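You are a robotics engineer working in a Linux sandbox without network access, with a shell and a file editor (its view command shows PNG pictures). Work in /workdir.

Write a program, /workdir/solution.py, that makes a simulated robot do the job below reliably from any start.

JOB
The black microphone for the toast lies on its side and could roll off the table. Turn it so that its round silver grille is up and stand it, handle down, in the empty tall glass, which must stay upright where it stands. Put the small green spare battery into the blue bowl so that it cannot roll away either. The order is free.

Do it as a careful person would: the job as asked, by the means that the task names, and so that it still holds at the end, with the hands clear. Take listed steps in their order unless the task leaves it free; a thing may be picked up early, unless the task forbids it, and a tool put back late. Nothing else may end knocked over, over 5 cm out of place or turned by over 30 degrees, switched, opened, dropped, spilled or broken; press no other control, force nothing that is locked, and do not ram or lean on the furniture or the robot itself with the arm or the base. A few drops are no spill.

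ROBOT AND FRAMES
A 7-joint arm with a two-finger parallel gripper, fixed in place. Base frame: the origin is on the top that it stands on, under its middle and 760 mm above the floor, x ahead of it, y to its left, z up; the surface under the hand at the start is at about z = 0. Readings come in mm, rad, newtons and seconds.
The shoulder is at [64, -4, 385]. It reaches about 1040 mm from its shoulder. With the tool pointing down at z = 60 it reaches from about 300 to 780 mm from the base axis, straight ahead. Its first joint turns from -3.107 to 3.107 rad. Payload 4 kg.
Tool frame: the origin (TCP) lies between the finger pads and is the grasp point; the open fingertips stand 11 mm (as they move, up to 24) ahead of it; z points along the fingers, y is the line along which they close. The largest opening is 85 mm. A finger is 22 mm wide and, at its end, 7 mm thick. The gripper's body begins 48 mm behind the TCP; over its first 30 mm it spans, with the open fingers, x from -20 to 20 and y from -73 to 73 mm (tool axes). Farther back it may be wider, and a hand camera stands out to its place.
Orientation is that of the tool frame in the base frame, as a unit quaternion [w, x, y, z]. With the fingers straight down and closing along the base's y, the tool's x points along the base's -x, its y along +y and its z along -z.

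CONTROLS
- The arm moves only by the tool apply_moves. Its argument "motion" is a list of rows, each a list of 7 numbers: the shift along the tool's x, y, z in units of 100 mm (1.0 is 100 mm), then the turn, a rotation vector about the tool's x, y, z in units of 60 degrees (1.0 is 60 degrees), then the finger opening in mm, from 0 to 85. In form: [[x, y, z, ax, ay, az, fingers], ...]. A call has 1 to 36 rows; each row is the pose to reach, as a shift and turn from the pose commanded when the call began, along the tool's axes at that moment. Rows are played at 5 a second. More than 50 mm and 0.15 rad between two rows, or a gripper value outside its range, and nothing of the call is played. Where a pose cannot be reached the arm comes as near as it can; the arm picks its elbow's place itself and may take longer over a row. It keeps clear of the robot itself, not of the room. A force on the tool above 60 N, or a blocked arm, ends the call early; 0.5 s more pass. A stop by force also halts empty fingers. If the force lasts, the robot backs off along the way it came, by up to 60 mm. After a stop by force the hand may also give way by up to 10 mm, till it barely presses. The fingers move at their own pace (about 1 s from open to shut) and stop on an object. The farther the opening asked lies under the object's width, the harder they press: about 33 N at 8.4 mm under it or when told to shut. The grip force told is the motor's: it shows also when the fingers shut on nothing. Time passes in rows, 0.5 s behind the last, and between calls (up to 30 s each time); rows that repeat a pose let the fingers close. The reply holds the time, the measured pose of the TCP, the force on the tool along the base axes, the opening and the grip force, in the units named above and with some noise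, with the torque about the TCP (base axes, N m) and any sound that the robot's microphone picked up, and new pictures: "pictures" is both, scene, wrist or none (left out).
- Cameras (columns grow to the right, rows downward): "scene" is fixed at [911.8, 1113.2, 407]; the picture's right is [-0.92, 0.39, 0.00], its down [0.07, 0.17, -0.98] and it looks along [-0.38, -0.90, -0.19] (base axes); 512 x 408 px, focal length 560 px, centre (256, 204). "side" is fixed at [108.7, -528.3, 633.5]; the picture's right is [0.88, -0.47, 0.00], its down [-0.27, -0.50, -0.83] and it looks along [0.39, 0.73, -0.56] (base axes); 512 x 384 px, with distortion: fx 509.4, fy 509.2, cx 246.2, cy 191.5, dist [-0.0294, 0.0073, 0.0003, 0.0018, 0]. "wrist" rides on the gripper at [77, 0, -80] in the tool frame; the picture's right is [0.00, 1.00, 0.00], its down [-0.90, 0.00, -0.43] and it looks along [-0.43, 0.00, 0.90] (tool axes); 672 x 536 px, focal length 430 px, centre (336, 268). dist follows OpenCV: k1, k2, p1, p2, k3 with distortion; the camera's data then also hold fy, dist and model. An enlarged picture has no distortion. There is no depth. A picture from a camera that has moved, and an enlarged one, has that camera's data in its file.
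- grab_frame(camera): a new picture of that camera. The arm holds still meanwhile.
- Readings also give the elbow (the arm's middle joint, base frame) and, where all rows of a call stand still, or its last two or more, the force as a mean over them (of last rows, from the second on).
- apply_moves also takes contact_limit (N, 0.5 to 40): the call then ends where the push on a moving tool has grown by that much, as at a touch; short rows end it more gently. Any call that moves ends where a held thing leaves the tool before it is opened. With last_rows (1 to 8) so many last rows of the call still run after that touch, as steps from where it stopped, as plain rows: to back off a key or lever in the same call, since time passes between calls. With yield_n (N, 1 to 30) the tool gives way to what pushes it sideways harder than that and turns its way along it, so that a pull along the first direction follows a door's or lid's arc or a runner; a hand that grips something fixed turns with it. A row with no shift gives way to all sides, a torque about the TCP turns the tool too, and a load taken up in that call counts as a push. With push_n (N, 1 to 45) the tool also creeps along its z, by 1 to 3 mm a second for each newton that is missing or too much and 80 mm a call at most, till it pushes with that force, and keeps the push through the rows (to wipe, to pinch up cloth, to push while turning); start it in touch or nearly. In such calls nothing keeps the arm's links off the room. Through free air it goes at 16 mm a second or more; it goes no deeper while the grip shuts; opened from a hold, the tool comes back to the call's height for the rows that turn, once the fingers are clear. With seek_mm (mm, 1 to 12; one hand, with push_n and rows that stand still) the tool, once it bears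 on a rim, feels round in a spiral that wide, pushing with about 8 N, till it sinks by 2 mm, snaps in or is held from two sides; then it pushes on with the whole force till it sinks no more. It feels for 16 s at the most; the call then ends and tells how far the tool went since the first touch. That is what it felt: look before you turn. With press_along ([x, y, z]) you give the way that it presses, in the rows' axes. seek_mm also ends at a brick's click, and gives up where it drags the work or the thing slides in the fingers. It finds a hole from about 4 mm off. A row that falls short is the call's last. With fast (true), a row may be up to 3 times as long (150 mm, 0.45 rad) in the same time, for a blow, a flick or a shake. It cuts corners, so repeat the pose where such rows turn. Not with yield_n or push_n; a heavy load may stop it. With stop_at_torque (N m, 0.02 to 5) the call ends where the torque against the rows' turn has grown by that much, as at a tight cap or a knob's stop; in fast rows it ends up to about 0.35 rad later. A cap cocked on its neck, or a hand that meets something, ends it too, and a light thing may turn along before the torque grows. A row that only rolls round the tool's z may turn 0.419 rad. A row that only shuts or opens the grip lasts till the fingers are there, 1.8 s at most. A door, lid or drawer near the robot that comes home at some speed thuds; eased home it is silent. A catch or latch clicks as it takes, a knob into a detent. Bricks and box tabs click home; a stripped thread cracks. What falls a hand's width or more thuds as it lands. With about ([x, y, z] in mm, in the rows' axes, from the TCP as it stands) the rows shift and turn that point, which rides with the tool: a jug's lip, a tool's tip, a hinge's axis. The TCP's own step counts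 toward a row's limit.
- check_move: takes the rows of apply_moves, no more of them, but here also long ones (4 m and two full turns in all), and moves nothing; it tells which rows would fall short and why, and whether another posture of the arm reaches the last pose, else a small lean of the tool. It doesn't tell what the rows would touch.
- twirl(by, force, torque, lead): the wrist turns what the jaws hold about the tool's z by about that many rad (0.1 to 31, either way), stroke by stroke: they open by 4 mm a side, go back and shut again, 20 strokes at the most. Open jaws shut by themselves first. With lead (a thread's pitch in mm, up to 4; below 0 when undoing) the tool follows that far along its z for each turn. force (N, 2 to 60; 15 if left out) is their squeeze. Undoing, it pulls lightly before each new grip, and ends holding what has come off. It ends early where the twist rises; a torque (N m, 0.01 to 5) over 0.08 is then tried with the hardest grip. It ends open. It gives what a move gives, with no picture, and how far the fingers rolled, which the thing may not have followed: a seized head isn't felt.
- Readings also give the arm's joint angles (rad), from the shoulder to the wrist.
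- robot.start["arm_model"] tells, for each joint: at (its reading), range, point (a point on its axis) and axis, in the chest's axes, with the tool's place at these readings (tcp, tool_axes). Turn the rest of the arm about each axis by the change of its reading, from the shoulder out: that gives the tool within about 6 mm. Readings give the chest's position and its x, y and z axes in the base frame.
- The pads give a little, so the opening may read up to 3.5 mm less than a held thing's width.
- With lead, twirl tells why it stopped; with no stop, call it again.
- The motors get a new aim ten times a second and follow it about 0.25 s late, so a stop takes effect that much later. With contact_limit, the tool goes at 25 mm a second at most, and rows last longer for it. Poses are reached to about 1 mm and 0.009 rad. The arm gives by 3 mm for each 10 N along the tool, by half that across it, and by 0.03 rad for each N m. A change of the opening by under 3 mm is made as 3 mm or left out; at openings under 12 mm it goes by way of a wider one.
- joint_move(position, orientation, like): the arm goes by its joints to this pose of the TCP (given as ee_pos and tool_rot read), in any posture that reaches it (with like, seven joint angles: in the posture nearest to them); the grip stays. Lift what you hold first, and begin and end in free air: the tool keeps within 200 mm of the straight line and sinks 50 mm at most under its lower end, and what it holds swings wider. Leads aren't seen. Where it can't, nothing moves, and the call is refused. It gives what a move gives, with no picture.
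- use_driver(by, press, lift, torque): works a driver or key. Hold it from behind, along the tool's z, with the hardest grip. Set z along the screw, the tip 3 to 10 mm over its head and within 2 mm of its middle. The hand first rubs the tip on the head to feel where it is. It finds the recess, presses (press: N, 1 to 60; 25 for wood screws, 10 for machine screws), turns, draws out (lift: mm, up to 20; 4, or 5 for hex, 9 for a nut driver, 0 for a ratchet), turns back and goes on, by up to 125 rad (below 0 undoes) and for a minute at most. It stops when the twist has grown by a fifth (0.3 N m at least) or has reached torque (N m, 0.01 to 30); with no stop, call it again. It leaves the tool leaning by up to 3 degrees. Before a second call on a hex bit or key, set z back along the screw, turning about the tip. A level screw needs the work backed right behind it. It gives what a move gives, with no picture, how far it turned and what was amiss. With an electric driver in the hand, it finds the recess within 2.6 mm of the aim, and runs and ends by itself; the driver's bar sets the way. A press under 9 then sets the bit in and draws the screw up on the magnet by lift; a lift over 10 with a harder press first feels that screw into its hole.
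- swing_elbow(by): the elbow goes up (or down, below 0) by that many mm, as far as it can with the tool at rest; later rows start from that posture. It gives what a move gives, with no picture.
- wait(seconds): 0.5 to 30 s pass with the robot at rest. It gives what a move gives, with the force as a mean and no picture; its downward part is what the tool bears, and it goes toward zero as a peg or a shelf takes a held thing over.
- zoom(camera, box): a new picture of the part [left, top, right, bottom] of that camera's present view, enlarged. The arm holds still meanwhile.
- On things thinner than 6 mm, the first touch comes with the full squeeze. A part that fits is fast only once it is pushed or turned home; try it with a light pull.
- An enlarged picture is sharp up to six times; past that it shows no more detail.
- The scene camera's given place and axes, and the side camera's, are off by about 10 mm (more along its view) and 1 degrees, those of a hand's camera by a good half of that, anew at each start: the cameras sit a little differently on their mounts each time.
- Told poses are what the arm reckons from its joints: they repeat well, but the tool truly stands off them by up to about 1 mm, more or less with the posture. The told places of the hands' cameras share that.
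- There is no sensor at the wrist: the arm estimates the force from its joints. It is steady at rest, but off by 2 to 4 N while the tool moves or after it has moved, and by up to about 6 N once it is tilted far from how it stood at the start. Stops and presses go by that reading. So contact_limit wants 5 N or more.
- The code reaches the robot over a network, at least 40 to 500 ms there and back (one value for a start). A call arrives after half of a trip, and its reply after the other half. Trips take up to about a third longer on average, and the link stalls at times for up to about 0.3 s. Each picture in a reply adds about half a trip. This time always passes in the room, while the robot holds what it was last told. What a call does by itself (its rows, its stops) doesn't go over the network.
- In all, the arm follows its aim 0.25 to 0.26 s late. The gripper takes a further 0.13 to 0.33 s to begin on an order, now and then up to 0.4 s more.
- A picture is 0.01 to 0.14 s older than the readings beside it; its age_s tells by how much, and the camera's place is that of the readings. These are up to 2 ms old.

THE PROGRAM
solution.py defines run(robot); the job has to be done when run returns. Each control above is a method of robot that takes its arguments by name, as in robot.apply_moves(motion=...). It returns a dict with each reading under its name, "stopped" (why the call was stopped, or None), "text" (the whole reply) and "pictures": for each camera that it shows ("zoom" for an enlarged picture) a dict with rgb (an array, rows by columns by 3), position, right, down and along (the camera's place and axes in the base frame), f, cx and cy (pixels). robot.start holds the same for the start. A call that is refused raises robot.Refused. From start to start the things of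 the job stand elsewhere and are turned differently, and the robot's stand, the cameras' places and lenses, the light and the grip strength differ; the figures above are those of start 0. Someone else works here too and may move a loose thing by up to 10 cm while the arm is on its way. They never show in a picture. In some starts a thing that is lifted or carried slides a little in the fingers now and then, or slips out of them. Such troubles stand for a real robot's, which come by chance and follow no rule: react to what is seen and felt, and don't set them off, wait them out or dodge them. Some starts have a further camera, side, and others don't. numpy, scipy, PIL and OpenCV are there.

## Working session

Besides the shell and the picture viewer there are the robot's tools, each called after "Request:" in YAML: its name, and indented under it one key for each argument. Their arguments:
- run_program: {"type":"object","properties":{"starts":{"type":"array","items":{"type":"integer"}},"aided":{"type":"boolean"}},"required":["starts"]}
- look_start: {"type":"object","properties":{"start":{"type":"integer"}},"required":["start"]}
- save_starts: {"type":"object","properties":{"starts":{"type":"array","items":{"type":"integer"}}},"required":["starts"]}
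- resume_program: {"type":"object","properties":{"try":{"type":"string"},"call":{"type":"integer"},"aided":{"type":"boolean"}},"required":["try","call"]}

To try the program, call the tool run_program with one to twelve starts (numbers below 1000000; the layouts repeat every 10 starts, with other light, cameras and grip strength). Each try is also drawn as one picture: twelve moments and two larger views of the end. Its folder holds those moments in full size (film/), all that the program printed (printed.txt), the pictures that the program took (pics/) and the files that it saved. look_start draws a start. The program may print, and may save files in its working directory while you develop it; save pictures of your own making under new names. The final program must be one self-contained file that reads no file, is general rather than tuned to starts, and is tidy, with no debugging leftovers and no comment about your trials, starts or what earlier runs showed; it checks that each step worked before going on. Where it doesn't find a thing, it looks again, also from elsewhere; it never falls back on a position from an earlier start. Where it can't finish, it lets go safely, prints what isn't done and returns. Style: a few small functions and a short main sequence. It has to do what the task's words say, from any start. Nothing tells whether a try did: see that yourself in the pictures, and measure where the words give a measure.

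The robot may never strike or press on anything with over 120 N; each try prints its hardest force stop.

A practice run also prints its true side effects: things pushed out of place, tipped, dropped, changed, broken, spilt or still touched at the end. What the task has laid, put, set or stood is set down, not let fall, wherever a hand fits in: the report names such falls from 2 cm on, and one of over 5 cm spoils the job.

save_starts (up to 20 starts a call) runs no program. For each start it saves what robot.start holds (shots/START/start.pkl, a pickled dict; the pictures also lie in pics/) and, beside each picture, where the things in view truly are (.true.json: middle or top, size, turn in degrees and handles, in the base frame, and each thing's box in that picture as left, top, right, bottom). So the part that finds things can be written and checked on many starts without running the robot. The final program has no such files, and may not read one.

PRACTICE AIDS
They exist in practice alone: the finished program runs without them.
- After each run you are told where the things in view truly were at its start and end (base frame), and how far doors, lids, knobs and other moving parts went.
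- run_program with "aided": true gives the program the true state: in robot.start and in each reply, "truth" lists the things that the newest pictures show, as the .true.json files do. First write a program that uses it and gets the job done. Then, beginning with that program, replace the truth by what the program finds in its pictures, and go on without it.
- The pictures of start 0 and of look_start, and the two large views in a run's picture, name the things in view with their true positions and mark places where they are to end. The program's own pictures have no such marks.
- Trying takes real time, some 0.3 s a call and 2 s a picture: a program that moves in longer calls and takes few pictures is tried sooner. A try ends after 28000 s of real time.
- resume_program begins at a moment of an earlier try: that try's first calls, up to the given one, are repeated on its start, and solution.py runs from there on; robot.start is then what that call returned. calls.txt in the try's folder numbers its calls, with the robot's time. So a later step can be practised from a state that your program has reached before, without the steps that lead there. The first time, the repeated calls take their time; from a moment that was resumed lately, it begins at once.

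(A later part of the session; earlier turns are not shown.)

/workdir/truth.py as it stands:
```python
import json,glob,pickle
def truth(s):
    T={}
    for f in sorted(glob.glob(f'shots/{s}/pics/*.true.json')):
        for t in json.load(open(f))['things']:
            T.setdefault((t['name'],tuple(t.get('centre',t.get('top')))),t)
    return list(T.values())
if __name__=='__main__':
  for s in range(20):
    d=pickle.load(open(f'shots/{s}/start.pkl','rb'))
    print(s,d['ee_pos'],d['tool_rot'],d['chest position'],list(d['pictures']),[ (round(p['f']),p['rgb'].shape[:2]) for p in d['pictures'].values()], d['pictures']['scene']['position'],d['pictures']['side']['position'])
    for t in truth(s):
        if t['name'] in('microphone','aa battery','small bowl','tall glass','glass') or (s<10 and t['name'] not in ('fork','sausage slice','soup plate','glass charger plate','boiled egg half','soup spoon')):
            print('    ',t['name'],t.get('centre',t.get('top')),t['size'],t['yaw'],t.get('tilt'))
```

```bash
cd /workdir; python3 -c "
import pickle,numpy as np
for s in range(20):
    d=pickle.load(open(f'shots/{s}/start.pkl','rb'))
    w=d['pictures']['wrist']
    print(s,d['ee_pos'],d['joint angles'],d['elbow'],[k for k in w if k not in('position','right','down','along','f','cx','cy','age_s','rgb')], np.round(w['position']-d['ee_pos'],1),w['f'], d['arm_model']['point'][0], np.round(d['arm_model']['axis'][6],2))
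"
python3 - <<'E'
import cv2
i=cv2.imread('/workdir/shots/10/pics/000_wrist.png')[180:330,130:400]
j=cv2.imread('/workdir/shots/4/pics/000_scene.png')[0:150,150:420]
cv2.imwrite('/workdir/v/a.png',cv2.vconcat([cv2.resize(k,None,fx=4,fy=4,interpolation=cv2.INTER_CUBIC) for k in (i,j)]))
E
```

```text
0 [353.5, 364.0, 294.6] [0.799, 0.485, -0.134, 1.602, 0.072, 1.059, 2.187] [199.9, 136.0, 757.0] [] [-77.6   0.5  78.9] 429.6 [60.0, 0.0, -128.3] [0. 0. 1.]
1 [314.5, -343.6, 289.9] [-0.895, 0.401, 0.056, 1.751, -0.026, 0.99, -2.182] [158.9, -132.0, 772.0] [] [-77.3   0.3  78.9] 429.6 [60.0, 0.0, -128.3] [0. 0. 1.]
2 [237.4, 488.9, 303.5] [1.199, 0.581, -0.033, 1.395, 0.019, 1.164, 1.909] [149.1, 213.0, 736.9] [] [-77.   -0.4  79.1] 429.6 [60.0, 0.0, -128.3] [-0. -0.  1.]
3 [469.0, -298.1, 330.9] [-0.466, 0.529, 0.272, 1.405, -0.145, 1.227, -2.391] [248.1, -101.1, 747.0] [] [-77.3   0.3  79.2] 429.6 [60.0, 0.0, -128.3] [0. 0. 1.]
4 [510.8, -185.5, 278.7] [0.007, 0.59, 0.639, 1.576, -0.38, 1.103, -2.417] [296.8, -5.0, 731.9] [] [-77.4   0.3  79.2] 429.6 [60.0, 0.0, -128.3] [-0.  0.  1.]
5 [537.8, -78.2, 355.9] [0.347, 0.543, 0.845, 1.45, -0.408, 1.332, -2.62] [270.8, 68.0, 743.2] [] [-77.    0.1  79.1] 429.6 [60.0, 0.0, -128.3] [0. 0. 1.]
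6 [45.7, -433.4, 367.3] [-1.541, 0.332, 0.089, 1.581, -0.03, 1.229, -1.506] [59.1, -138.1, 781.9] [] [-78.6   0.   78.3] 429.6 [60.0, 0.0, -128.3] [ 0. -0.  1.]
7 [525.2, -141.1, 373.9] [0.222, 0.536, 0.869, 1.407, -0.408, 1.384, -2.491] [275.1, 41.3, 743.9] [] [-77.6   0.2  78.9] 429.6 [60.0, 0.0, -128.3] [-0.  0.  1.]
8 [330.8, -286.7, 356.8] [-0.707, 0.253, 0.138, 1.731, -0.038, 1.161, -2.285] [137.0, -72.8, 791.9] [] [-77.2   0.3  79.3] 429.6 [60.0, 0.0, -128.3] [-0.  0.  1.]
9 [460.2, -7.4, 359.3] [-0.866, 0.668, -1.426, 1.677, 0.672, 1.396, 2.48] [216.8, -202.0, 719.1] [] [-77.6   0.6  78.7] 429.6 [60.0, 0.0, -128.3] [-0.  0.  1.]
10 [359.2, 271.6, 345.9] [0.578, 0.298, -0.204, 1.714, 0.066, 1.136, 2.34] [165.9, 61.9, 787.0] [] [-77.3   0.3  79.3] 429.6 [60.0, 0.0, -128.3] [0. 0. 1.]
11 [472.8, 267.9, 339.3] [0.321, 0.524, -0.408, 1.424, 0.211, 1.237, 2.391] [259.1, 60.0, 749.9] [] [-77.3   0.1  79. ] 429.6 [60.0, 0.0, -128.3] [-0. -0.  1.]
12 [300.5, 348.2, 346.8] [0.901, 0.332, -0.086, 1.656, 0.031, 1.154, 2.15] [149.0, 103.0, 782.7] [] [-77.5  -0.1  78.8] 429.6 [60.0, 0.0, -128.3] [-0. -0.  1.]
13 [431.5, 153.2, 360.4] [-0.22, 0.384, -0.843, 1.676, 0.304, 1.218, 2.447] [207.9, -41.0, 777.1] [] [-77.6   0.2  79.3] 429.6 [60.0, 0.0, -128.3] [-0.  0.  1.]
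14 [515.3, -172.1, 310.3] [0.075, 0.564, 0.709, 1.527, -0.384, 1.192, -2.443] [287.9, 9.9, 738.2] [] [-77.3   0.1  79.1] 429.6 [60.0, 0.0, -128.3] [ 0. -0.  1.]
15 [394.5, -399.4, 287.3] [-0.834, 0.597, 0.07, 1.421, -0.042, 1.124, -2.232] [215.2, -178.9, 732.9] [] [-77.3   0.3  79.3] 429.6 [60.0, 0.0, -128.3] [-0.  0.  1.]
16 [261.8, -361.4, 320.0] [-1.016, 0.335, 0.066, 1.742, -0.024, 1.065, -2.053] [129.1, -121.1, 782.0] [] [-77.3   0.3  79.3] 429.6 [60.0, 0.0, -128.3] [0. 0. 1.]
17 [523.2, -148.2, 277.3] [0.138, 0.609, 0.726, 1.587, -0.438, 1.114, -2.447] [302.9, 27.0, 728.0] [] [-77.5   0.1  78.9] 429.6 [60.0, 0.0, -128.3] [-0.  0.  1.]
18 [554.7, -28.6, 304.0] [0.447, 0.63, 0.853, 1.508, -0.49, 1.229, -2.663] [289.9, 101.9, 721.9] [] [-77.3   0.2  78.8] 429.6 [60.0, 0.0, -128.3] [0. 0. 1.]
19 [496.9, 220.1, 273.2] [0.134, 0.614, -0.534, 1.546, 0.34, 1.073, 2.388] [298.0, 26.0, 731.0] [] [-77.4   0.5  78.9] 429.6 [60.0, 0.0, -128.3] [-0. -0.  1.]
```

View /workdir/v/a.png

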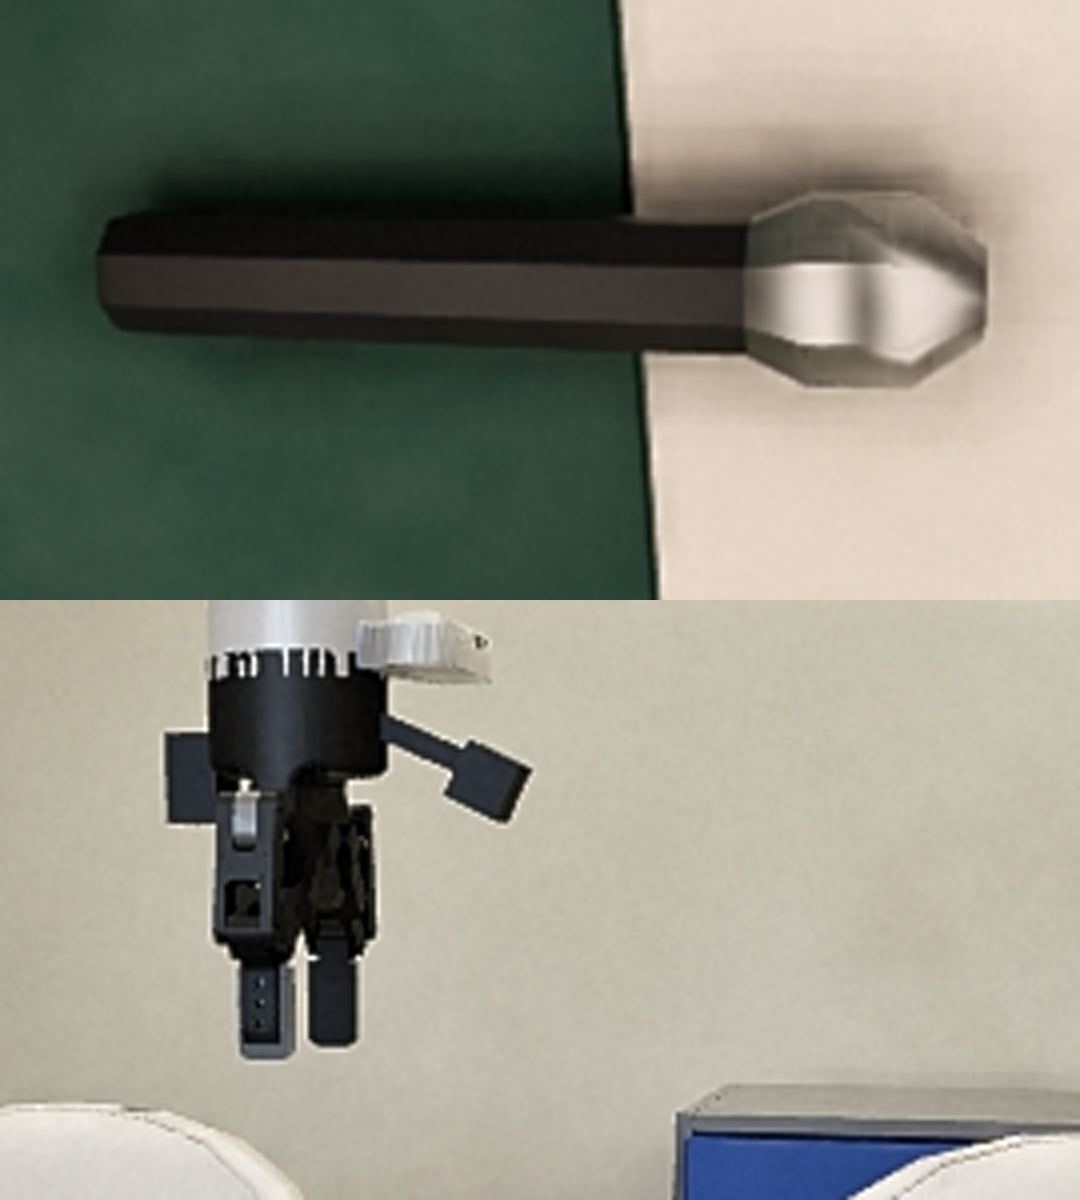

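```bash
cd /workdir; mkdir -p dev; cat > dev/base.py <<'E'
import numpy as np, cv2, pickle
from scipy.spatial.transform import Rotation as Rot
UP=np.array([0,0,1.])
def unit(v): v=np.asarray(v,float); return v/np.linalg.norm(v)
def heading(a): return np.array([np.cos(a),np.sin(a),0.])
def frame(x,z):
    z=unit(z); x=unit(x-z*(x@z)); return np.column_stack([x,np.cross(z,x),z])
class Arm:
    def __init__(s,robot):
        s.robot=robot; s.r=robot.start; s.grip=85; s.log=[]; s.T={}; s.note(s.r,'start')
    def note(s,r,tag):
        s.r=r
        for t in r.get('truth') or []: s.T[t['name']]=t
        if r.get('pictures'):
            s.log.append((tag,{k:v for k,v in r.items()}))
        return r
    @property
    def p(s): return np.array(s.r['ee_pos'],float)
    @property
    def R(s): return Rot.from_quat(s.r['tool_rot'],scalar_first=True).as_matrix()
    def rows(s,p,R,step=30,turn=.1):
        d=s.R.T@(p-s.p); w=Rot.from_matrix(s.R.T@R).as_rotvec()
        n=int(max(1,np.ceil(np.linalg.norm(d)/step),np.ceil(np.linalg.norm(w)/turn)))
        n=min(n,35)
        return [[*(d*k/n/100),*(w*k/n/np.radians(60)),s.grip] for k in range(1,n+1)]
    def go(s,p,R=None,tag='',step=30,turn=.1,**kw):
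        R=s.R if R is None else R
        rows=s.rows(np.asarray(p,float),R,step,turn)
        r=s.note(s.robot.apply_moves(motion=[[float(x) for x in r] for r in rows],**kw),tag)
        print(tag,'t',r['clock'],'err',np.round(s.p-p,1),round(Rot.from_matrix(s.R.T@R).magnitude(),3),'F',r['ft_force'],'M',r['moment'],'open',r['opening'],r['grasp_force'],'q',r['joint angles'],r['stopped'])
        return r
    def fingers(s,w,tag='',**kw):
        s.grip=w
        r=s.note(s.robot.apply_moves(motion=[[0,0,0,0,0,0,w]]*2,**kw),tag)
        print(tag,'t',r['clock'],'F',r['ft_force'],'M',r['moment'],'open',r['opening'],r['grasp_force'],r['stopped'])
        return r
    def snap(s,cam,tag='',box=None):
        r=s.robot.grab_frame(camera=cam) if box is None else s.robot.zoom(camera=cam,box=box)
        old=s.r; s.note(r,tag)
        if 'ee_pos' not in r: s.r=old
        return r
    def jm(s,p,R,like=None):
        kw={} if like is None else {'like':[float(x) for x in like]}
        r=s.note(s.robot.joint_move(position=[float(x) for x in p],orientation=[float(x) for x in Rot.from_matrix(R).as_quat(scalar_first=True)],**kw),'jm')
        print('jm',r['clock'],np.round(s.p-p,1),r['joint angles'],r['stopped'])
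    def save(s): pickle.dump(s.log,open('log.pkl','wb'))
def project(c,P):
    d=np.asarray(P,float)-c['position']; z=d@c['along']
    return np.stack([c['cx']+c['f']*(d@c['right'])/z,c['cy']+c['f']*(d@c['down'])/z],-1)
def boxat(c,P,mm):
    u=project(c,P); h=mm*c['f']/np.linalg.norm(P-c['position'])
    H,W=c['rgb'].shape[:2]
    return [int(max(0,u[0]-h)),int(max(0,u[1]-h)),int(min(W,u[0]+h)),int(min(H,u[1]+h))]
E
cat > dev/e1.py <<'E'
def run(robot):
    A=Arm(robot)
    try: go(A,robot)
    finally: A.save()
def go(A,robot):
    T=A.T
    mic=np.array(T['microphone']['centre']); g=np.array(T['glass']['top'])
    a=heading(np.radians(T['microphone']['yaw']-90))
    phi=np.radians(30)
    Rd=frame(-a,-UP)
    print(robot.check_move(motion=[[0,0,1,0,0,0,85],[0,0,-9,0,0,0,85]]))
    A.go(mic+[0,0,230]+a*0,Rd,'over',pictures='wrist')
    r=A.snap('wrist','zoom',[100,50,500,450]); print(r['text'],{k:(v if k!='rgb' else v.shape) for k,v in r['pictures']['zoom'].items()}, list(r))
    Rg=frame(-a,-a*np.sin(phi)-UP*np.cos(phi))
    pg=mic+a*(150-109); pg[2]=21
    tcp=pg-Rg[:,2]*8
    A.grip=60
    A.go(tcp-Rg[:,2]*100,Rg,'pre',pictures='wrist')
    A.go(tcp,Rg,'at',step=15,contact_limit=10,pictures='both')
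    r=A.fingers(0,'shut',pictures='both'); print(r['text'])
    sc=robot.start['pictures']['scene']; sd=robot.start['pictures']['side']
    A.snap('scene','z',boxat(sc,tcp,120)); A.snap('side','z',boxat(sd,tcp,120))
    def rel():
        t=T['microphone']; print('   MIC',t, np.round(A.R.T@(np.array(t['centre'])-A.p),1))
    rel()
    A.go(tcp+UP*30,Rg,'lift',step=10,pictures='both'); rel()
    A.go(tcp+UP*300,Rg,'lift',pictures='both'); rel()
    Rp=Rot.from_rotvec(np.cross(a,UP)*np.pi/2).as_matrix()@Rg
    A.go(A.p,Rp,'turn',pictures='both'); rel()
    A.snap('scene','z',boxat(sc,A.p-UP*40,150))
    off=Rp[:,2]*8
    A.go(g+UP*(124+150+25)-off,Rp,'above',pictures='both'); rel()
    A.snap('scene','z',boxat(sc,A.p-UP*100,200))
    A.go(g+UP*(150+20)-off,Rp,'in',step=15,contact_limit=6,pictures='both'); rel()
    r=A.go(g+UP*(150-10)-off,Rp,'down',step=2,contact_limit=6,pictures='both'); rel(); print(r['text'])
    A.snap('scene','z',boxat(sc,g+UP*120,150))
    A.fingers(60,'open',pictures='both'); rel()
    A.go(A.p-Rp[:,2]*100,Rp,'back',step=15,pictures='both'); rel()
    A.snap('scene','z',boxat(sc,g+UP*120,150))
E
cat dev/base.py dev/e1.py > solution.py
```

```text
(no output)
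```

Request:
run_program:
  starts: [0]
  aided: true

```text
start 0: the program ran to its end; ended at 31 s after 20 calls; force stops 0; side effects: none; picture: runs/002_start0/film.png
truly, at the start (base frame, mm): microphone middle [451.0, 209.0, 21.0], turned 180.0 degrees; glass top [341.0, 37.0, 11.0], turned -157.0 degrees; aa battery middle [547.0, -169.0, 7.0], turned 82.0 degrees; small bowl middle [670.0, 20.0, 31.0], turned -90.0 degrees; fork middle [351.0, 419.0, 6.0], turned -88.0 degrees; sausage slice middle [165.0, 347.0, 13.0], turned -90.0 degrees; soup plate middle [148.0, 371.0, 24.0], turned -1.0 degrees; glass charger plate middle [150.0, 370.0, 10.0], turned 96.0 degrees; boiled egg half middle [129.0, 373.0, 17.0], turned -98.0 degrees; tall glass middle [341.0, 37.0, 68.0], turned -157.0 degrees; soup spoon middle [653.0, 420.0, 7.0], turned -90.0 degrees
truly, at the end (base frame, mm): microphone middle [451.0, 209.0, 21.0], turned 180.0 degrees; glass top [341.0, 37.0, 11.0], turned -157.0 degrees; aa battery middle [547.0, -169.0, 7.0], turned 82.0 degrees; small bowl middle [670.0, 20.0, 31.0], turned -90.0 degrees; tall glass middle [341.0, 37.0, 68.0], turned -157.0 degrees; fork middle [351.0, 419.0, 6.0], turned -88.0 degrees; soup spoon middle [653.0, 420.0, 7.0], turned -90.0 degrees; sausage slice middle [165.0, 347.0, 13.0], turned -90.0 degrees; soup plate middle [148.0, 371.0, 24.0], turned -1.0 degrees; glass charger plate middle [150.0, 370.0, 10.0], turned 96.0 degrees; boiled egg half middle [129.0, 373.0, 17.0], turned -98.0 degrees
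': [50.0, 50.0, 218.0], 'yaw': 180.0, 'tilt': 87, 'foot_top_z': [-13.0, 55.0]} [-22.5  -2.8 154. ]
turn t 21.4 err [ 0.3 -1.1 -1.8] 0.819 F [-0.2, 0.3, 0.5] M [0.21, -0.22, 0.13] open 0.0 26.3 q [-0.175, 1.74, -2.012, 1.873, 1.639, 1.813, 3.061] None
   MIC {'name': 'microphone', 'centre': [451.0, 209.0, 21.0], 'size': [50.0, 50.0, 218.0], 'yaw': 180.0, 'tilt': 87, 'foot_top_z': [-13.0, 55.0]} [ 82.7  -3.5 129.4]
above t 23.2 err [  93.9  203.1 -132.8] 0.728 F [-0.4, 0.3, -0.7] M [0.12, -0.12, 0.02] open 0.0 26.4 q [-0.269, 1.787, -2.103, 1.976, 1.604, 1.824, 3.058] None
   MIC {'name': 'microphone', 'centre': [451.0, 209.0, 21.0], 'size': [50.0, 50.0, 218.0], 'yaw': 180.0, 'tilt': 87, 'foot_top_z': [-13.0, 55.0]} [ 73.  -16.4 144.6]
in t 24.9 err [ 90.7 198.4  -3.6] 0.711 F [-0.6, -0.3, -1.1] M [0.43, -0.05, 0.0] open 0.0 26.9 q [-0.276, 1.819, -2.14, 1.998, 1.611, 1.85, 3.06] None
   MIC {'name': 'microphone', 'centre': [451.0, 209.0, 21.0], 'size': [50.0, 50.0, 218.0], 'yaw': 180.0, 'tilt': 87, 'foot_top_z': [-13.0, 55.0]} [ 71. -20. 145.]
down t 26.3 err [ 87.  190.2  24.2] 0.691 F [-0.3, -1.1, -0.8] M [0.34, -0.1, -0.1] open 0.0 26.5 q [-0.309, 1.834, -2.145, 2.026, 1.606, 1.841, 3.065] None
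   MIC {'name': 'microphone', 'centre': [451.0, 209.0, 21.0], 'size': [50.0, 50.0, 218.0], 'yaw': 180.0, 'tilt': 87, 'foot_top_z': [-13.0, 55.0]} [ 65.3 -23.7 144.4]
clock: 26.3
ee_pos: [428.0, 220.3, 179.2]
tool_rot: [0.126, -0.688, 0.704, 0.125]
ft_force: [-0.3, -1.1, -0.8]
moment: [0.34, -0.1, -0.1]
opening: 0.0
grasp_force: 26.5
joint angles: [-0.309, 1.834, -2.145, 2.026, 1.606, 1.841, 3.065]
elbow: [444.0, -138.0, 279.9]
out of reach, approached as far as the arm can: row 2 (row 2: joint 7 at its end (1 is at the shoulder); short by 4.0 mm and 0.017 rad)
joints allow a turn about the tool's z of: [6.109, 0.0]
chest position: [0.1, 0.0, 384.8]
chest axes: [[1.0, 0.0, 0.0], [0.0, 1.0, 0.0], [0.0, 0.0, 1.0]]
open t 29.2 F [-0.2, -1.3, -0.9] M [0.38, -0.08, -0.09] open 59.9 0.1 None
   MIC {'name': 'microphone', 'centre': [451.0, 209.0, 21.0], 'size': [50.0, 50.0, 218.0], 'yaw': 180.0, 'tilt': 87, 'foot_top_z': [-13.0, 55.0]} [ 65.3 -23.7 144.2]
back t 30.4 err [ -0.6  85.6 -50. ] 0.684 F [0.3, -0.8, -0.6] M [0.27, 0.09, 0.03] open 59.9 0.1 q [-0.288, 1.873, -2.194, 2.039, 1.628, 1.892, 3.056] None
   MIC {'name': 'microphone', 'centre': [451.0, 209.0, 21.0], 'size': [50.0, 50.0, 218.0], 'yaw': 180.0, 'tilt': 87, 'foot_top_z': [-13.0, 55.0]} [ 65.4 -23.8 144.2]
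```

```bash
cd /workdir; ls -R runs/002_start0 | head -70; head -c 5000 runs/002_start0/printed.txt; cat runs/002_start0/calls.txt | cut -c1-200
```

```text
runs/002_start0:
calls.txt
film
film.png
log.pkl
pics
printed.txt
solution.py

runs/002_start0/film:
00_0s.png
01_5s.png
02_12s.png
03_14s.png
04_17s.png
05_19s.png
06_23s.png
07_25s.png
08_26s.png
09_29s.png
10_30s.png
11_31s.png

runs/002_start0/pics:
000_scene.json
000_scene.png
000_side.json
000_side.png
000_wrist.json
000_wrist.png
002_wrist.json
002_wrist.png
004_zoom.json
004_zoom.png
005_wrist.json
005_wrist.png
006_scene.json
006_scene.png
006_wrist.json
006_wrist.png
007_scene.json
007_scene.png
007_wrist.json
007_wrist.png
008_zoom.json
008_zoom.png
009_zoom.json
009_zoom.png
010_scene.json
010_scene.png
010_wrist.json
010_wrist.png
011_scene.json
011_scene.png
011_wrist.json
011_wrist.png
012_scene.json
012_scene.png
012_wrist.json
012_wrist.png
013_zoom.json
013_zoom.png
014_scene.json
014_scene.png
014_wrist.json
014_wrist.png
015_zoom.json
015_zoom.png
016_scene.json
016_scene.png
{'stopped': None, 'text': 'would fall short: row 2 (row 2: joint 6 at its end (1 is at the shoulder); short by 596.0 mm and 0.0 rad; no clear posture reaches the last pose from here)', 'would fall short': 'row 2 (row 2: joint 6 at its end (1 is at the shoulder); short by 596.0 mm and 0.0 rad; no clear posture reaches the last pose from here)', 'truth': [{'name': 'microphone', 'centre': [451.0, 209.0, 21.0], 'size': [50.0, 50.0, 218.0], 'yaw': 180.0, 'tilt': 87, 'foot_top_z': [-13.0, 55.0]}, {'name': 'glass', 'top': [341.0, 37.0, 11.0], 'size': [38.0, 38.0], 'yaw': -157.0}, {'name': 'aa battery', 'centre': [547.0, -169.0, 7.0], 'size': [50.0, 14.0, 15.0], 'yaw': 82.0, 'tilt': 0, 'foot_top_z': [0.0, 15.0]}, {'name': 'small bowl',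 'centre': [670.0, 20.0, 31.0], 'size': [136.0, 136.0, 61.0], 'yaw': -90.0, 'tilt': 0, 'foot_top_z': [0.0, 62.0]}, {'name': 'fork', 'centre': [351.0, 419.0, 6.0], 'size': [195.0, 25.0, 12.0], 'yaw': -88.0, 'tilt': 0, 'foot_top_z': [0.0, 12.0]}, {'name': 'sausage slice', 'centre': [165.0, 347.0, 13.0], 'size': [35.0, 35.0, 10.0], 'yaw': -90.0, 'tilt': 0, 'foot_top_z': [8.0, 18.0]}, {'name': 'soup plate', 'centre': [148.0, 371.0, 24.0], 'size': [216.0, 205.0, 40.0], 'yaw': -1.0, 'tilt': 0, 'foot_top_z': [4.0, 44.0]}, {'name': 'glass charger plate', 'centre': [150.0, 370.0, 10.0], 'size': [334.0, 318.0, 21.0], 'yaw': 96.0, 'tilt': 0, 'foot_top_z': [0.0, 21.0]}, {'name': 'boiled egg half', 'centre': [129.0, 373.0, 17.0], 'size': [54.0, 41.0, 18.0], 'yaw': -98.0, 'tilt': 0, 'foot_top_z': [8.0, 26.0]}, {'name': 'tall glass', 'centre': [341.0, 37.0, 68.0], 'size': [61.0, 61.0, 135.0], 'yaw': -157.0, 'tilt': 0, 'foot_top_z': [0.0, 135.0]}, {'name': 'soup spoon', 'centre': [653.0, 420.0, 7.0], 'size': [195.0, 43.0, 13.0], 'yaw': -90.0, 'tilt': 0, 'foot_top_z': [0.0, 13.0]}], 'pictures': {}}
over t 5.2 err [-0.9  0.5  0.1] 0.005 F [-0.4, -1.0, -0.6] M [0.41, -0.2, -0.05] open 85.1 0.1 q [-0.126, 1.522, -2.063, 1.733, 1.429, 2.042, 3.056] None
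1.34 times; it has an f, cx and cy of its own {'position': array([449.9, 131.8, 330. ]), 'right': array([-1.e+00,  3.e-03,  4.e-04]), 'down': array([0.0029, 0.9016, 0.4327]), 'along': array([ 9.000e-04,  4.327e-01, -9.016e-01]), 'f': 575.6, 'cx': 384.2, 'cy': 292.1, 'age_s': 0.078, 'rgb': (536, 672, 3)} ['stopped', 'text', '1.34 times; it has an f, cx and cy of its own', 'truth', 'pictures']
pre t 8.3 err [ -1.1 -23.2  29.9] 0.117 F [0.8, 1.2, -1.4] M [-0.23, -0.08, -0.25] open 60.5 0.1 q [0.248, 1.548, -1.635, 1.396, 1.536, 2.046, 3.056] None
at t 12.0 err [-3.  16.5 69.9] 0.07 F [0.7, 0.3, -0.4] M [0.02, -0.3, -0.16] open 60.5 0.0 q [0.251, 1.641, -1.607, 1.396, 1.614, 2.049, 3.053] None
shut t 14.4 F [0.6, 0.3, -0.5] M [0.04, -0.3, -0.13] open 0.0 27.0 None
clock: 14.4
ee_pos: [448.2, 270.4, 97.8]
tool_rot: [-0.157, -0.686, 0.691, -0.162]
ft_force: [0.6, 0.3, -0.5]
mean force: [0.71, 0.32, -0.5]
moment: [0.04, -0.3, -0.13]
opening: 0.0
grasp_force: 27.0
joint angles: [0.251, 1.641, -1.607, 1.396, 1.614, 2.047, 3.053]
elbow: [470.1, 93.0, 362.0]
joints allow a turn about the tool's z of: [6.109, 0.0]
chest position: [0.1, 0.0, 384.8]
chest axes: [[1.0, 0.0, 0.0], [0.0, 1.0, 0.0], [0.0, 0.0, 1.0]]
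   MIC {'name': 'microphone', 'centre': [451.0, 209.0, 21.0], 'size': [50.0, 50.0, 218.0], 'yaw': 180.0, 'tilt': 87, 'foot_top_z': [-13.0, 55.0]} [21.4 -2.5 96. ]
lift t 16.8 err [-2.5 12.  28.6] 0.053 F [0.4, 1.1, -1.4] M [-0.15, -0.14, -0.3] open 0.0 26.8 q [0.251, 1.66, -1.595, 1.393, 1.632, 2.049, 3.054] None
   MIC {'name': 'microphone', 'centre': [451.0, 209.0, 21.0], 'size': [50.0, 50.0, 218.0], 'yaw': 180.0, 'tilt': 87, 'foot_top_z': [-13.0, 55.0]} [21.  -2.3 84.2]
lift t 18.6 err [  -4.1    7.4 -160.4] 0.036 F [0.0, 0.0, -0.7] M [0.06, -0.05, -0.16] open 0.0 26.6 q [0.253, 1.461, -1.541, 1.389, 1.431, 2.051, 3.063] None
   MIC {'name': 'microphone', 'centre': [451.0, 209.0, 21.0], 'size': [50.0, 50.0, 218.0], 'yaw': 180.0, 'tilt': 87, 'foot_top_z': [-13.0, 55.0]} [-22.5  -2.8 154. ]
turn t 21.4 err [ 0.3 -1.1 -1.8] 0.819 F [-0.2, 0.3, 0.5] M [0.21, -0.22, 0.13] open 0.0 26.3 q [-0.175, 1.74, -2.012, 1.873, 1.639, 1.813, 3.061] None
   MIC {'name': 'microphone', 'centre': [451.0, 209.0, 21.0], 'size': [50.0, 50.0, 218.0], 'yaw': 180.0, 'tilt': 87, 'foot_top_z': [-13.0, 55.0]} [ 82.7  -3.5 129.4]
above t 23.2 err [  93.9  203.1 -132.8] 0.728 F [-0.4, 0.3, -0.7] M [0.12, -0.12, 0.02] open 0.0 26.4 q [-0.269, 1.787, -2.103, 1.976, 1.604, 1.824, 3.058] None
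   MIC {'name': 'microphone', 'centre': [451.0, 209.0, 21.0], 'size': [50.0, 50.0, 218.0], 'yaw': 180.0, 'tilt': 87, 'foot_top_z': [-13.0, 55.0]} [ 73.  -16.4 144.6]
in t 24.9 err [ 90.7 198.4  -3.6] 0.711 F [-0.6, -0.3, -1.1] M [0.43, -0.05, 0.0] open 0.0 26.9 q [-0.276, 1.819, -2.14, 1.998, 1.611, 1.85, 3.06] None
   MIC {'name': 'microphone', 'centre': [451.0, 209.0, 21.0], 'size': [50.0, 50.0, 218.0], 'yaw': 180.0, 'tilt': 87, 'foot_top_z': [-13.0, 55.0]} [ 71. -20. 145.]
down t 26.3 err [ 87.  190.2 1 0.2 s check_move
2 5.2 s apply_moves
3 5.6 s zoom
4 8.3 s apply_moves
5 12.0 s apply_moves
6 14.4 s apply_moves
7 15.0 s zoom
8 15.4 s zoom
9 16.8 s apply_moves
10 18.6 s apply_moves
11 21.4 s apply_moves
12 21.9 s zoom
13 23.2 s apply_moves
14 23.8 s zoom
15 24.9 s apply_moves
16 26.3 s apply_moves
17 26.9 s zoom
18 29.2 s apply_moves
19 30.4 s apply_moves
20 31.0 s zoom
```

View /workdir/runs/002_start0/film.png

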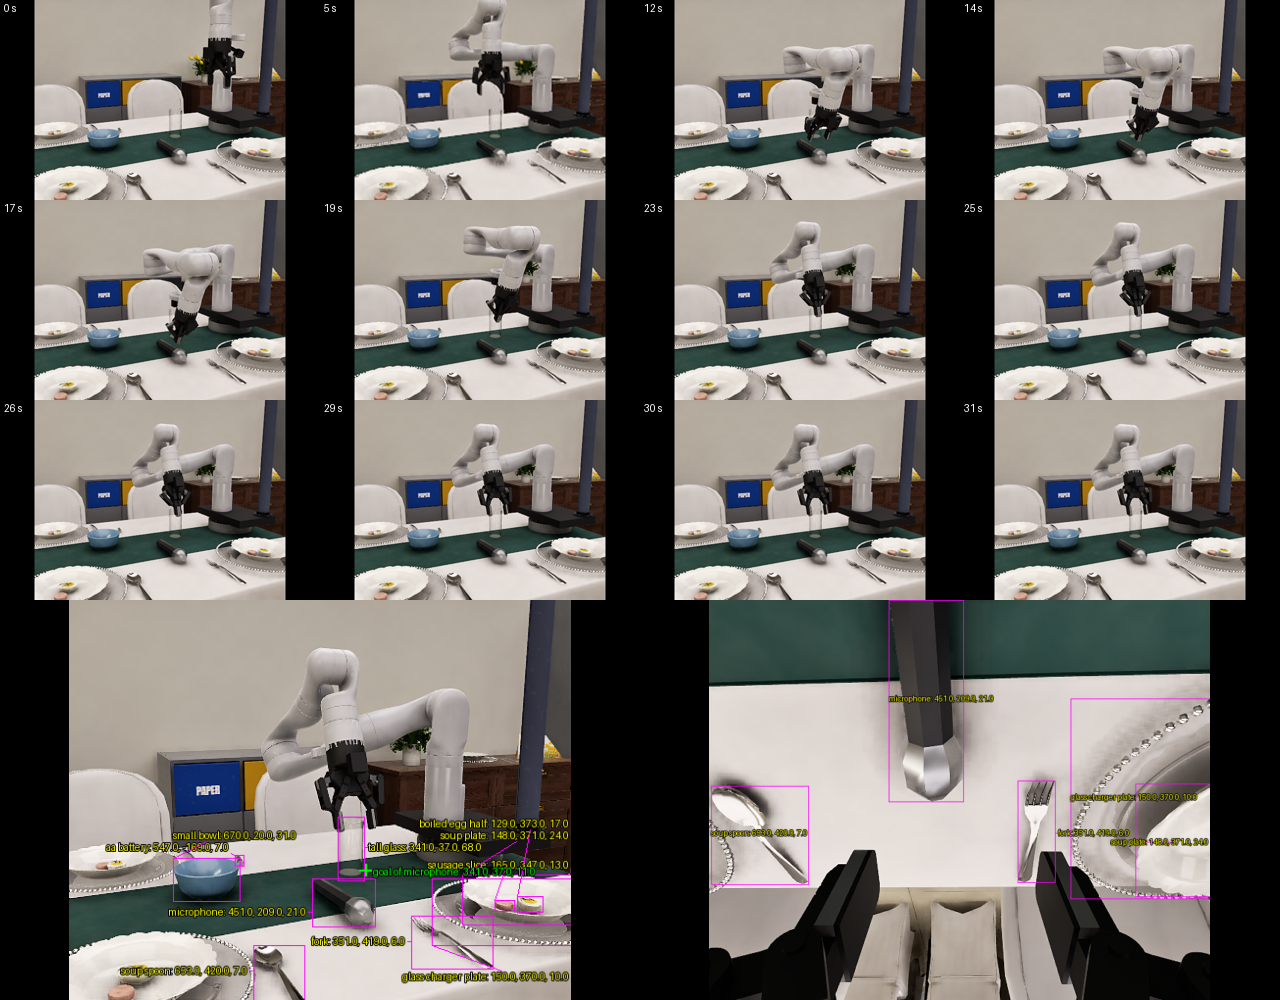

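```bash
cd /workdir; cat >> dev/base.py <<'E'
SHOULDER=np.array([60,0,385.]); UPPER,FORE,HAND=421.,314.5,309.5
LIM=np.array([3.05,2.2,3.05,2.53,3.05,2.04,3.05])
def posture(p,R):
    w=p-HAND*R[:,2]-SHOULDER; d=np.linalg.norm(w)
    c=(d*d-UPPER**2-FORE**2)/(2*UPPER*FORE)
    if abs(c)>1: return None
    q1=np.arctan2(w[1],w[0]); q4=np.arccos(c)
    q2=np.arccos(w[2]/d)-np.arctan2(FORE*np.sin(q4),UPPER+FORE*c)
    a,q6,b=(Rot.from_euler('ZY',[q1,q2+q4]).inv()*Rot.from_matrix(R)*Rot.from_euler('z',np.pi)).as_euler('ZYZ')
    return np.array([q1,q2,0,q4,-a,q6,-b])
def tool(yaw,pitch):
    """camera side toward yaw; pitch>0 swings the fingers toward the camera side"""
    return Rot.from_euler('ZY',[yaw,np.pi-pitch]).as_matrix()@np.diag([-1,-1,1.])
CAM=np.array([77.3,0,-79.])
def travel(A,p,R):
    q=posture(p,R); print('  like',None if q is None else np.round(q,2)); A.jm(p,R,q)
def view(A,cam,yaw,pitch,tag):
    R=tool(yaw,pitch); travel(A,cam-R@CAM,R); return A.snap('wrist',tag)
E
cat > dev/t1.py <<'E'
exec(open('dev/base.py').read())
import sys; sys.path.insert(0,'.')
from truth import truth
np.set_printoptions(precision=2,suppress=True,linewidth=200)
print(tool(0,0),tool(0,.5))
d=pickle.load(open('shots/1/start.pkl','rb'))
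print(posture(np.array(d['ee_pos']),Rot.from_quat(d['tool_rot'],scalar_first=True).as_matrix()),d['joint angles'])
phi=np.radians(28)
for s in range(10):
    T={t['name']:t for t in truth(s)}
    mic=np.array(T['microphone']['centre']); g=np.array(T['glass']['top']); ya=np.radians(T['microphone']['yaw']-90)
    a=heading(ya); R=tool(ya,-phi); p=mic+a*40
    print(s,'pick',posture(p,R),posture(p+UP*150,R))
    az=np.arctan2(g[1],g[0]-60)
    for rel in range(-150,151,30):
        R=tool(az+np.radians(rel),np.pi/2-phi)
        qs=[posture(g+UP*h,R) for h in (150,320)]
        if all(q is not None for q in qs):
            m=min((LIM-abs(q)).min() for q in qs)
            if m>0.1: print('    ',rel,qs[0],qs[1],round(m,2))
E
python3 dev/t1.py
```

```text
[[ 1.  0.  0.]
 [ 0. -1.  0.]
 [ 0.  0. -1.]] [[ 0.88  0.    0.48]
 [ 0.   -1.    0.  ]
 [ 0.48  0.   -0.88]]
[-0.93  0.4   0.    1.75 -0.    0.99 -2.21] [-0.895, 0.401, 0.056, 1.751, -0.026, 0.99, -2.182]
0 pick [0.79 1.15 0.   1.42 0.41 0.98 0.48] [0.79 0.87 0.   1.44 0.36 1.22 0.59]
     -120 [ 0.64  1.04  0.    1.71  0.47  1.42 -2.95] [ 0.64  0.7   0.    1.7   0.47  1.74 -2.79] 0.1
     -60 [1.15 1.   0.   2.38 1.21 0.98 2.88] [ 1.15  0.41  0.    2.37  0.95  1.27 -2.81] 0.15
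     60 [-0.88  1.    0.    2.38 -1.21  0.98 -2.88] [-0.88  0.41  0.    2.37 -0.95  1.27  2.81] 0.15
     120 [-0.38  1.04  0.    1.71 -0.47  1.42  2.95] [-0.38  0.7   0.    1.7  -0.47  1.74  2.79] 0.1
1 pick [0.72 1.11 0.   1.56 0.48 0.87 0.47] [0.72 0.81 0.   1.58 0.4  1.12 0.6 ]
     -90 [-0.04  1.18  0.    1.26  0.91  1.48 -2.53] [-0.04  0.9   0.    1.25  0.9   1.66 -2.3 ] 0.38
     -60 [ 0.02  1.02  0.    1.81  1.39  1.11 -2.79] [ 0.02  0.65  0.    1.8   1.23  1.21 -2.4 ] 0.26
     60 [-1.07  1.02  0.    1.81 -1.39  1.11  2.79] [-1.07  0.65  0.    1.8  -1.23  1.21  2.4 ] 0.26
     90 [-1.    1.18  0.    1.26 -0.91  1.48  2.53] [-1.    0.9   0.    1.25 -0.9   1.66  2.3 ] 0.38
2 pick [1.61 1.11 0.   1.53 0.42 0.91 0.42] [1.61 0.82 0.   1.55 0.36 1.16 0.54]
     -120 [ 1.07  1.07  0.    1.61  0.49  1.48 -2.9 ] [ 1.07  0.74  0.    1.6   0.5   1.78 -2.74] 0.15
     -60 [1.52 0.99 0.   2.33 1.26 1.02 2.95] [ 1.52  0.43  0.    2.32  1.02  1.26 -2.77] 0.1
     60 [-0.34  0.99  0.    2.33 -1.26  1.02 -2.95] [-0.34  0.43  0.    2.32 -1.02  1.26  2.77] 0.1
     120 [ 0.1   1.07  0.    1.61 -0.49  1.48  2.9 ] [ 0.1   0.74  0.    1.6  -0.5   1.78  2.74] 0.15
3 pick [0.79 1.07 0.   1.7  0.48 0.8  0.37] [0.79 0.76 0.   1.71 0.39 1.06 0.52]
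     -90 [-0.15  1.08  0.    1.57  0.87  1.38 -2.72] [-0.15  0.76  0.    1.56  0.85  1.59 -2.47] 0.33
     90 [-1.26  1.08  0.    1.57 -0.87  1.38  2.72] [-1.26  0.76  0.    1.56 -0.85  1.59  2.47] 0.33
4 pick [0.72 1.11 0.   1.56 0.48 0.87 0.47] [0.72 0.81 0.   1.58 0.4  1.12 0.6 ]
     -90 [-0.19  1.35  0.    0.79  0.94  1.62 -2.26] [-0.19  1.1   0.    0.78  0.97  1.77 -2.05] 0.27
     -60 [-0.15  1.1   0.    1.51  1.36  1.12 -2.54] [-0.15  0.79  0.    1.5   1.23  1.21 -2.21] 0.51
     60 [-1.06  1.1   0.    1.51 -1.36  1.12  2.54] [-1.06  0.79  0.    1.5  -1.23  1.21  2.21] 0.51
     90 [-1.02  1.35  0.    0.79 -0.94  1.62  2.26] [-1.02  1.1   0.    0.78 -0.97  1.77  2.05] 0.27
5 pick [0.72 1.11 0.   1.56 0.48 0.87 0.47] [0.72 0.81 0.   1.58 0.4  1.12 0.6 ]
     -90 [-0.14  1.17  0.    1.29  0.9   1.47 -2.55] [-0.14  0.88  0.    1.28  0.9   1.65 -2.32] 0.39
     -60 [-0.07  1.01  0.    1.83  1.39  1.11 -2.81] [-0.07  0.64  0.    1.82  1.23  1.21 -2.41] 0.24
     60 [-1.18  1.01  0.    1.83 -1.39  1.11  2.81] [-1.18  0.64  0.    1.82 -1.23  1.21  2.41] 0.24
     90 [-1.11  1.17  0.    1.29 -0.9   1.47  2.55] [-1.11  0.88  0.    1.28 -0.9   1.65  2.32] 0.39
6 pick [-0.15  1.09  0.    1.61  0.54  0.82  0.49] [-0.15  0.79  0.    1.63  0.45  1.07  0.65]
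7 pick [-0.15  1.09  0.    1.61  0.54  0.82  0.49] [-0.15  0.79  0.    1.63  0.44  1.07  0.65]
     -60 [-0.44  1.02  0.    2.43  1.16  0.94  2.83] [-0.44  0.39  0.    2.41  0.88  1.28 -2.85] 0.1
     60 [-2.66  1.02  0.    2.43 -1.16  0.94 -2.83] [-2.66  0.39  0.    2.41 -0.88  1.28  2.85] 0.1
8 pick [0.79 1.07 0.   1.7  0.48 0.8  0.37] [0.79 0.76 0.   1.71 0.39 1.06 0.52]
     -60 [0.49 1.01 0.   2.42 1.16 0.94 2.84] [ 0.49  0.4   0.    2.41  0.89  1.28 -2.85] 0.11
     60 [-1.69  1.01  0.    2.42 -1.16  0.94 -2.84] [-1.69  0.4   0.    2.41 -0.89  1.28  2.85] 0.11
9 pick [0.86 1.11 0.   1.56 0.4  0.9  0.39] [0.86 0.81 0.   1.57 0.34 1.16 0.51]
     -90 [ 0.24  1.07  0.    1.6   0.87  1.36 -2.74] [ 0.24  0.75  0.    1.59  0.84  1.58 -2.49] 0.31
     90 [-0.88  1.07  0.    1.6  -0.87  1.36  2.74] [-0.88  0.75  0.    1.59 -0.84  1.58  2.49] 0.31
```

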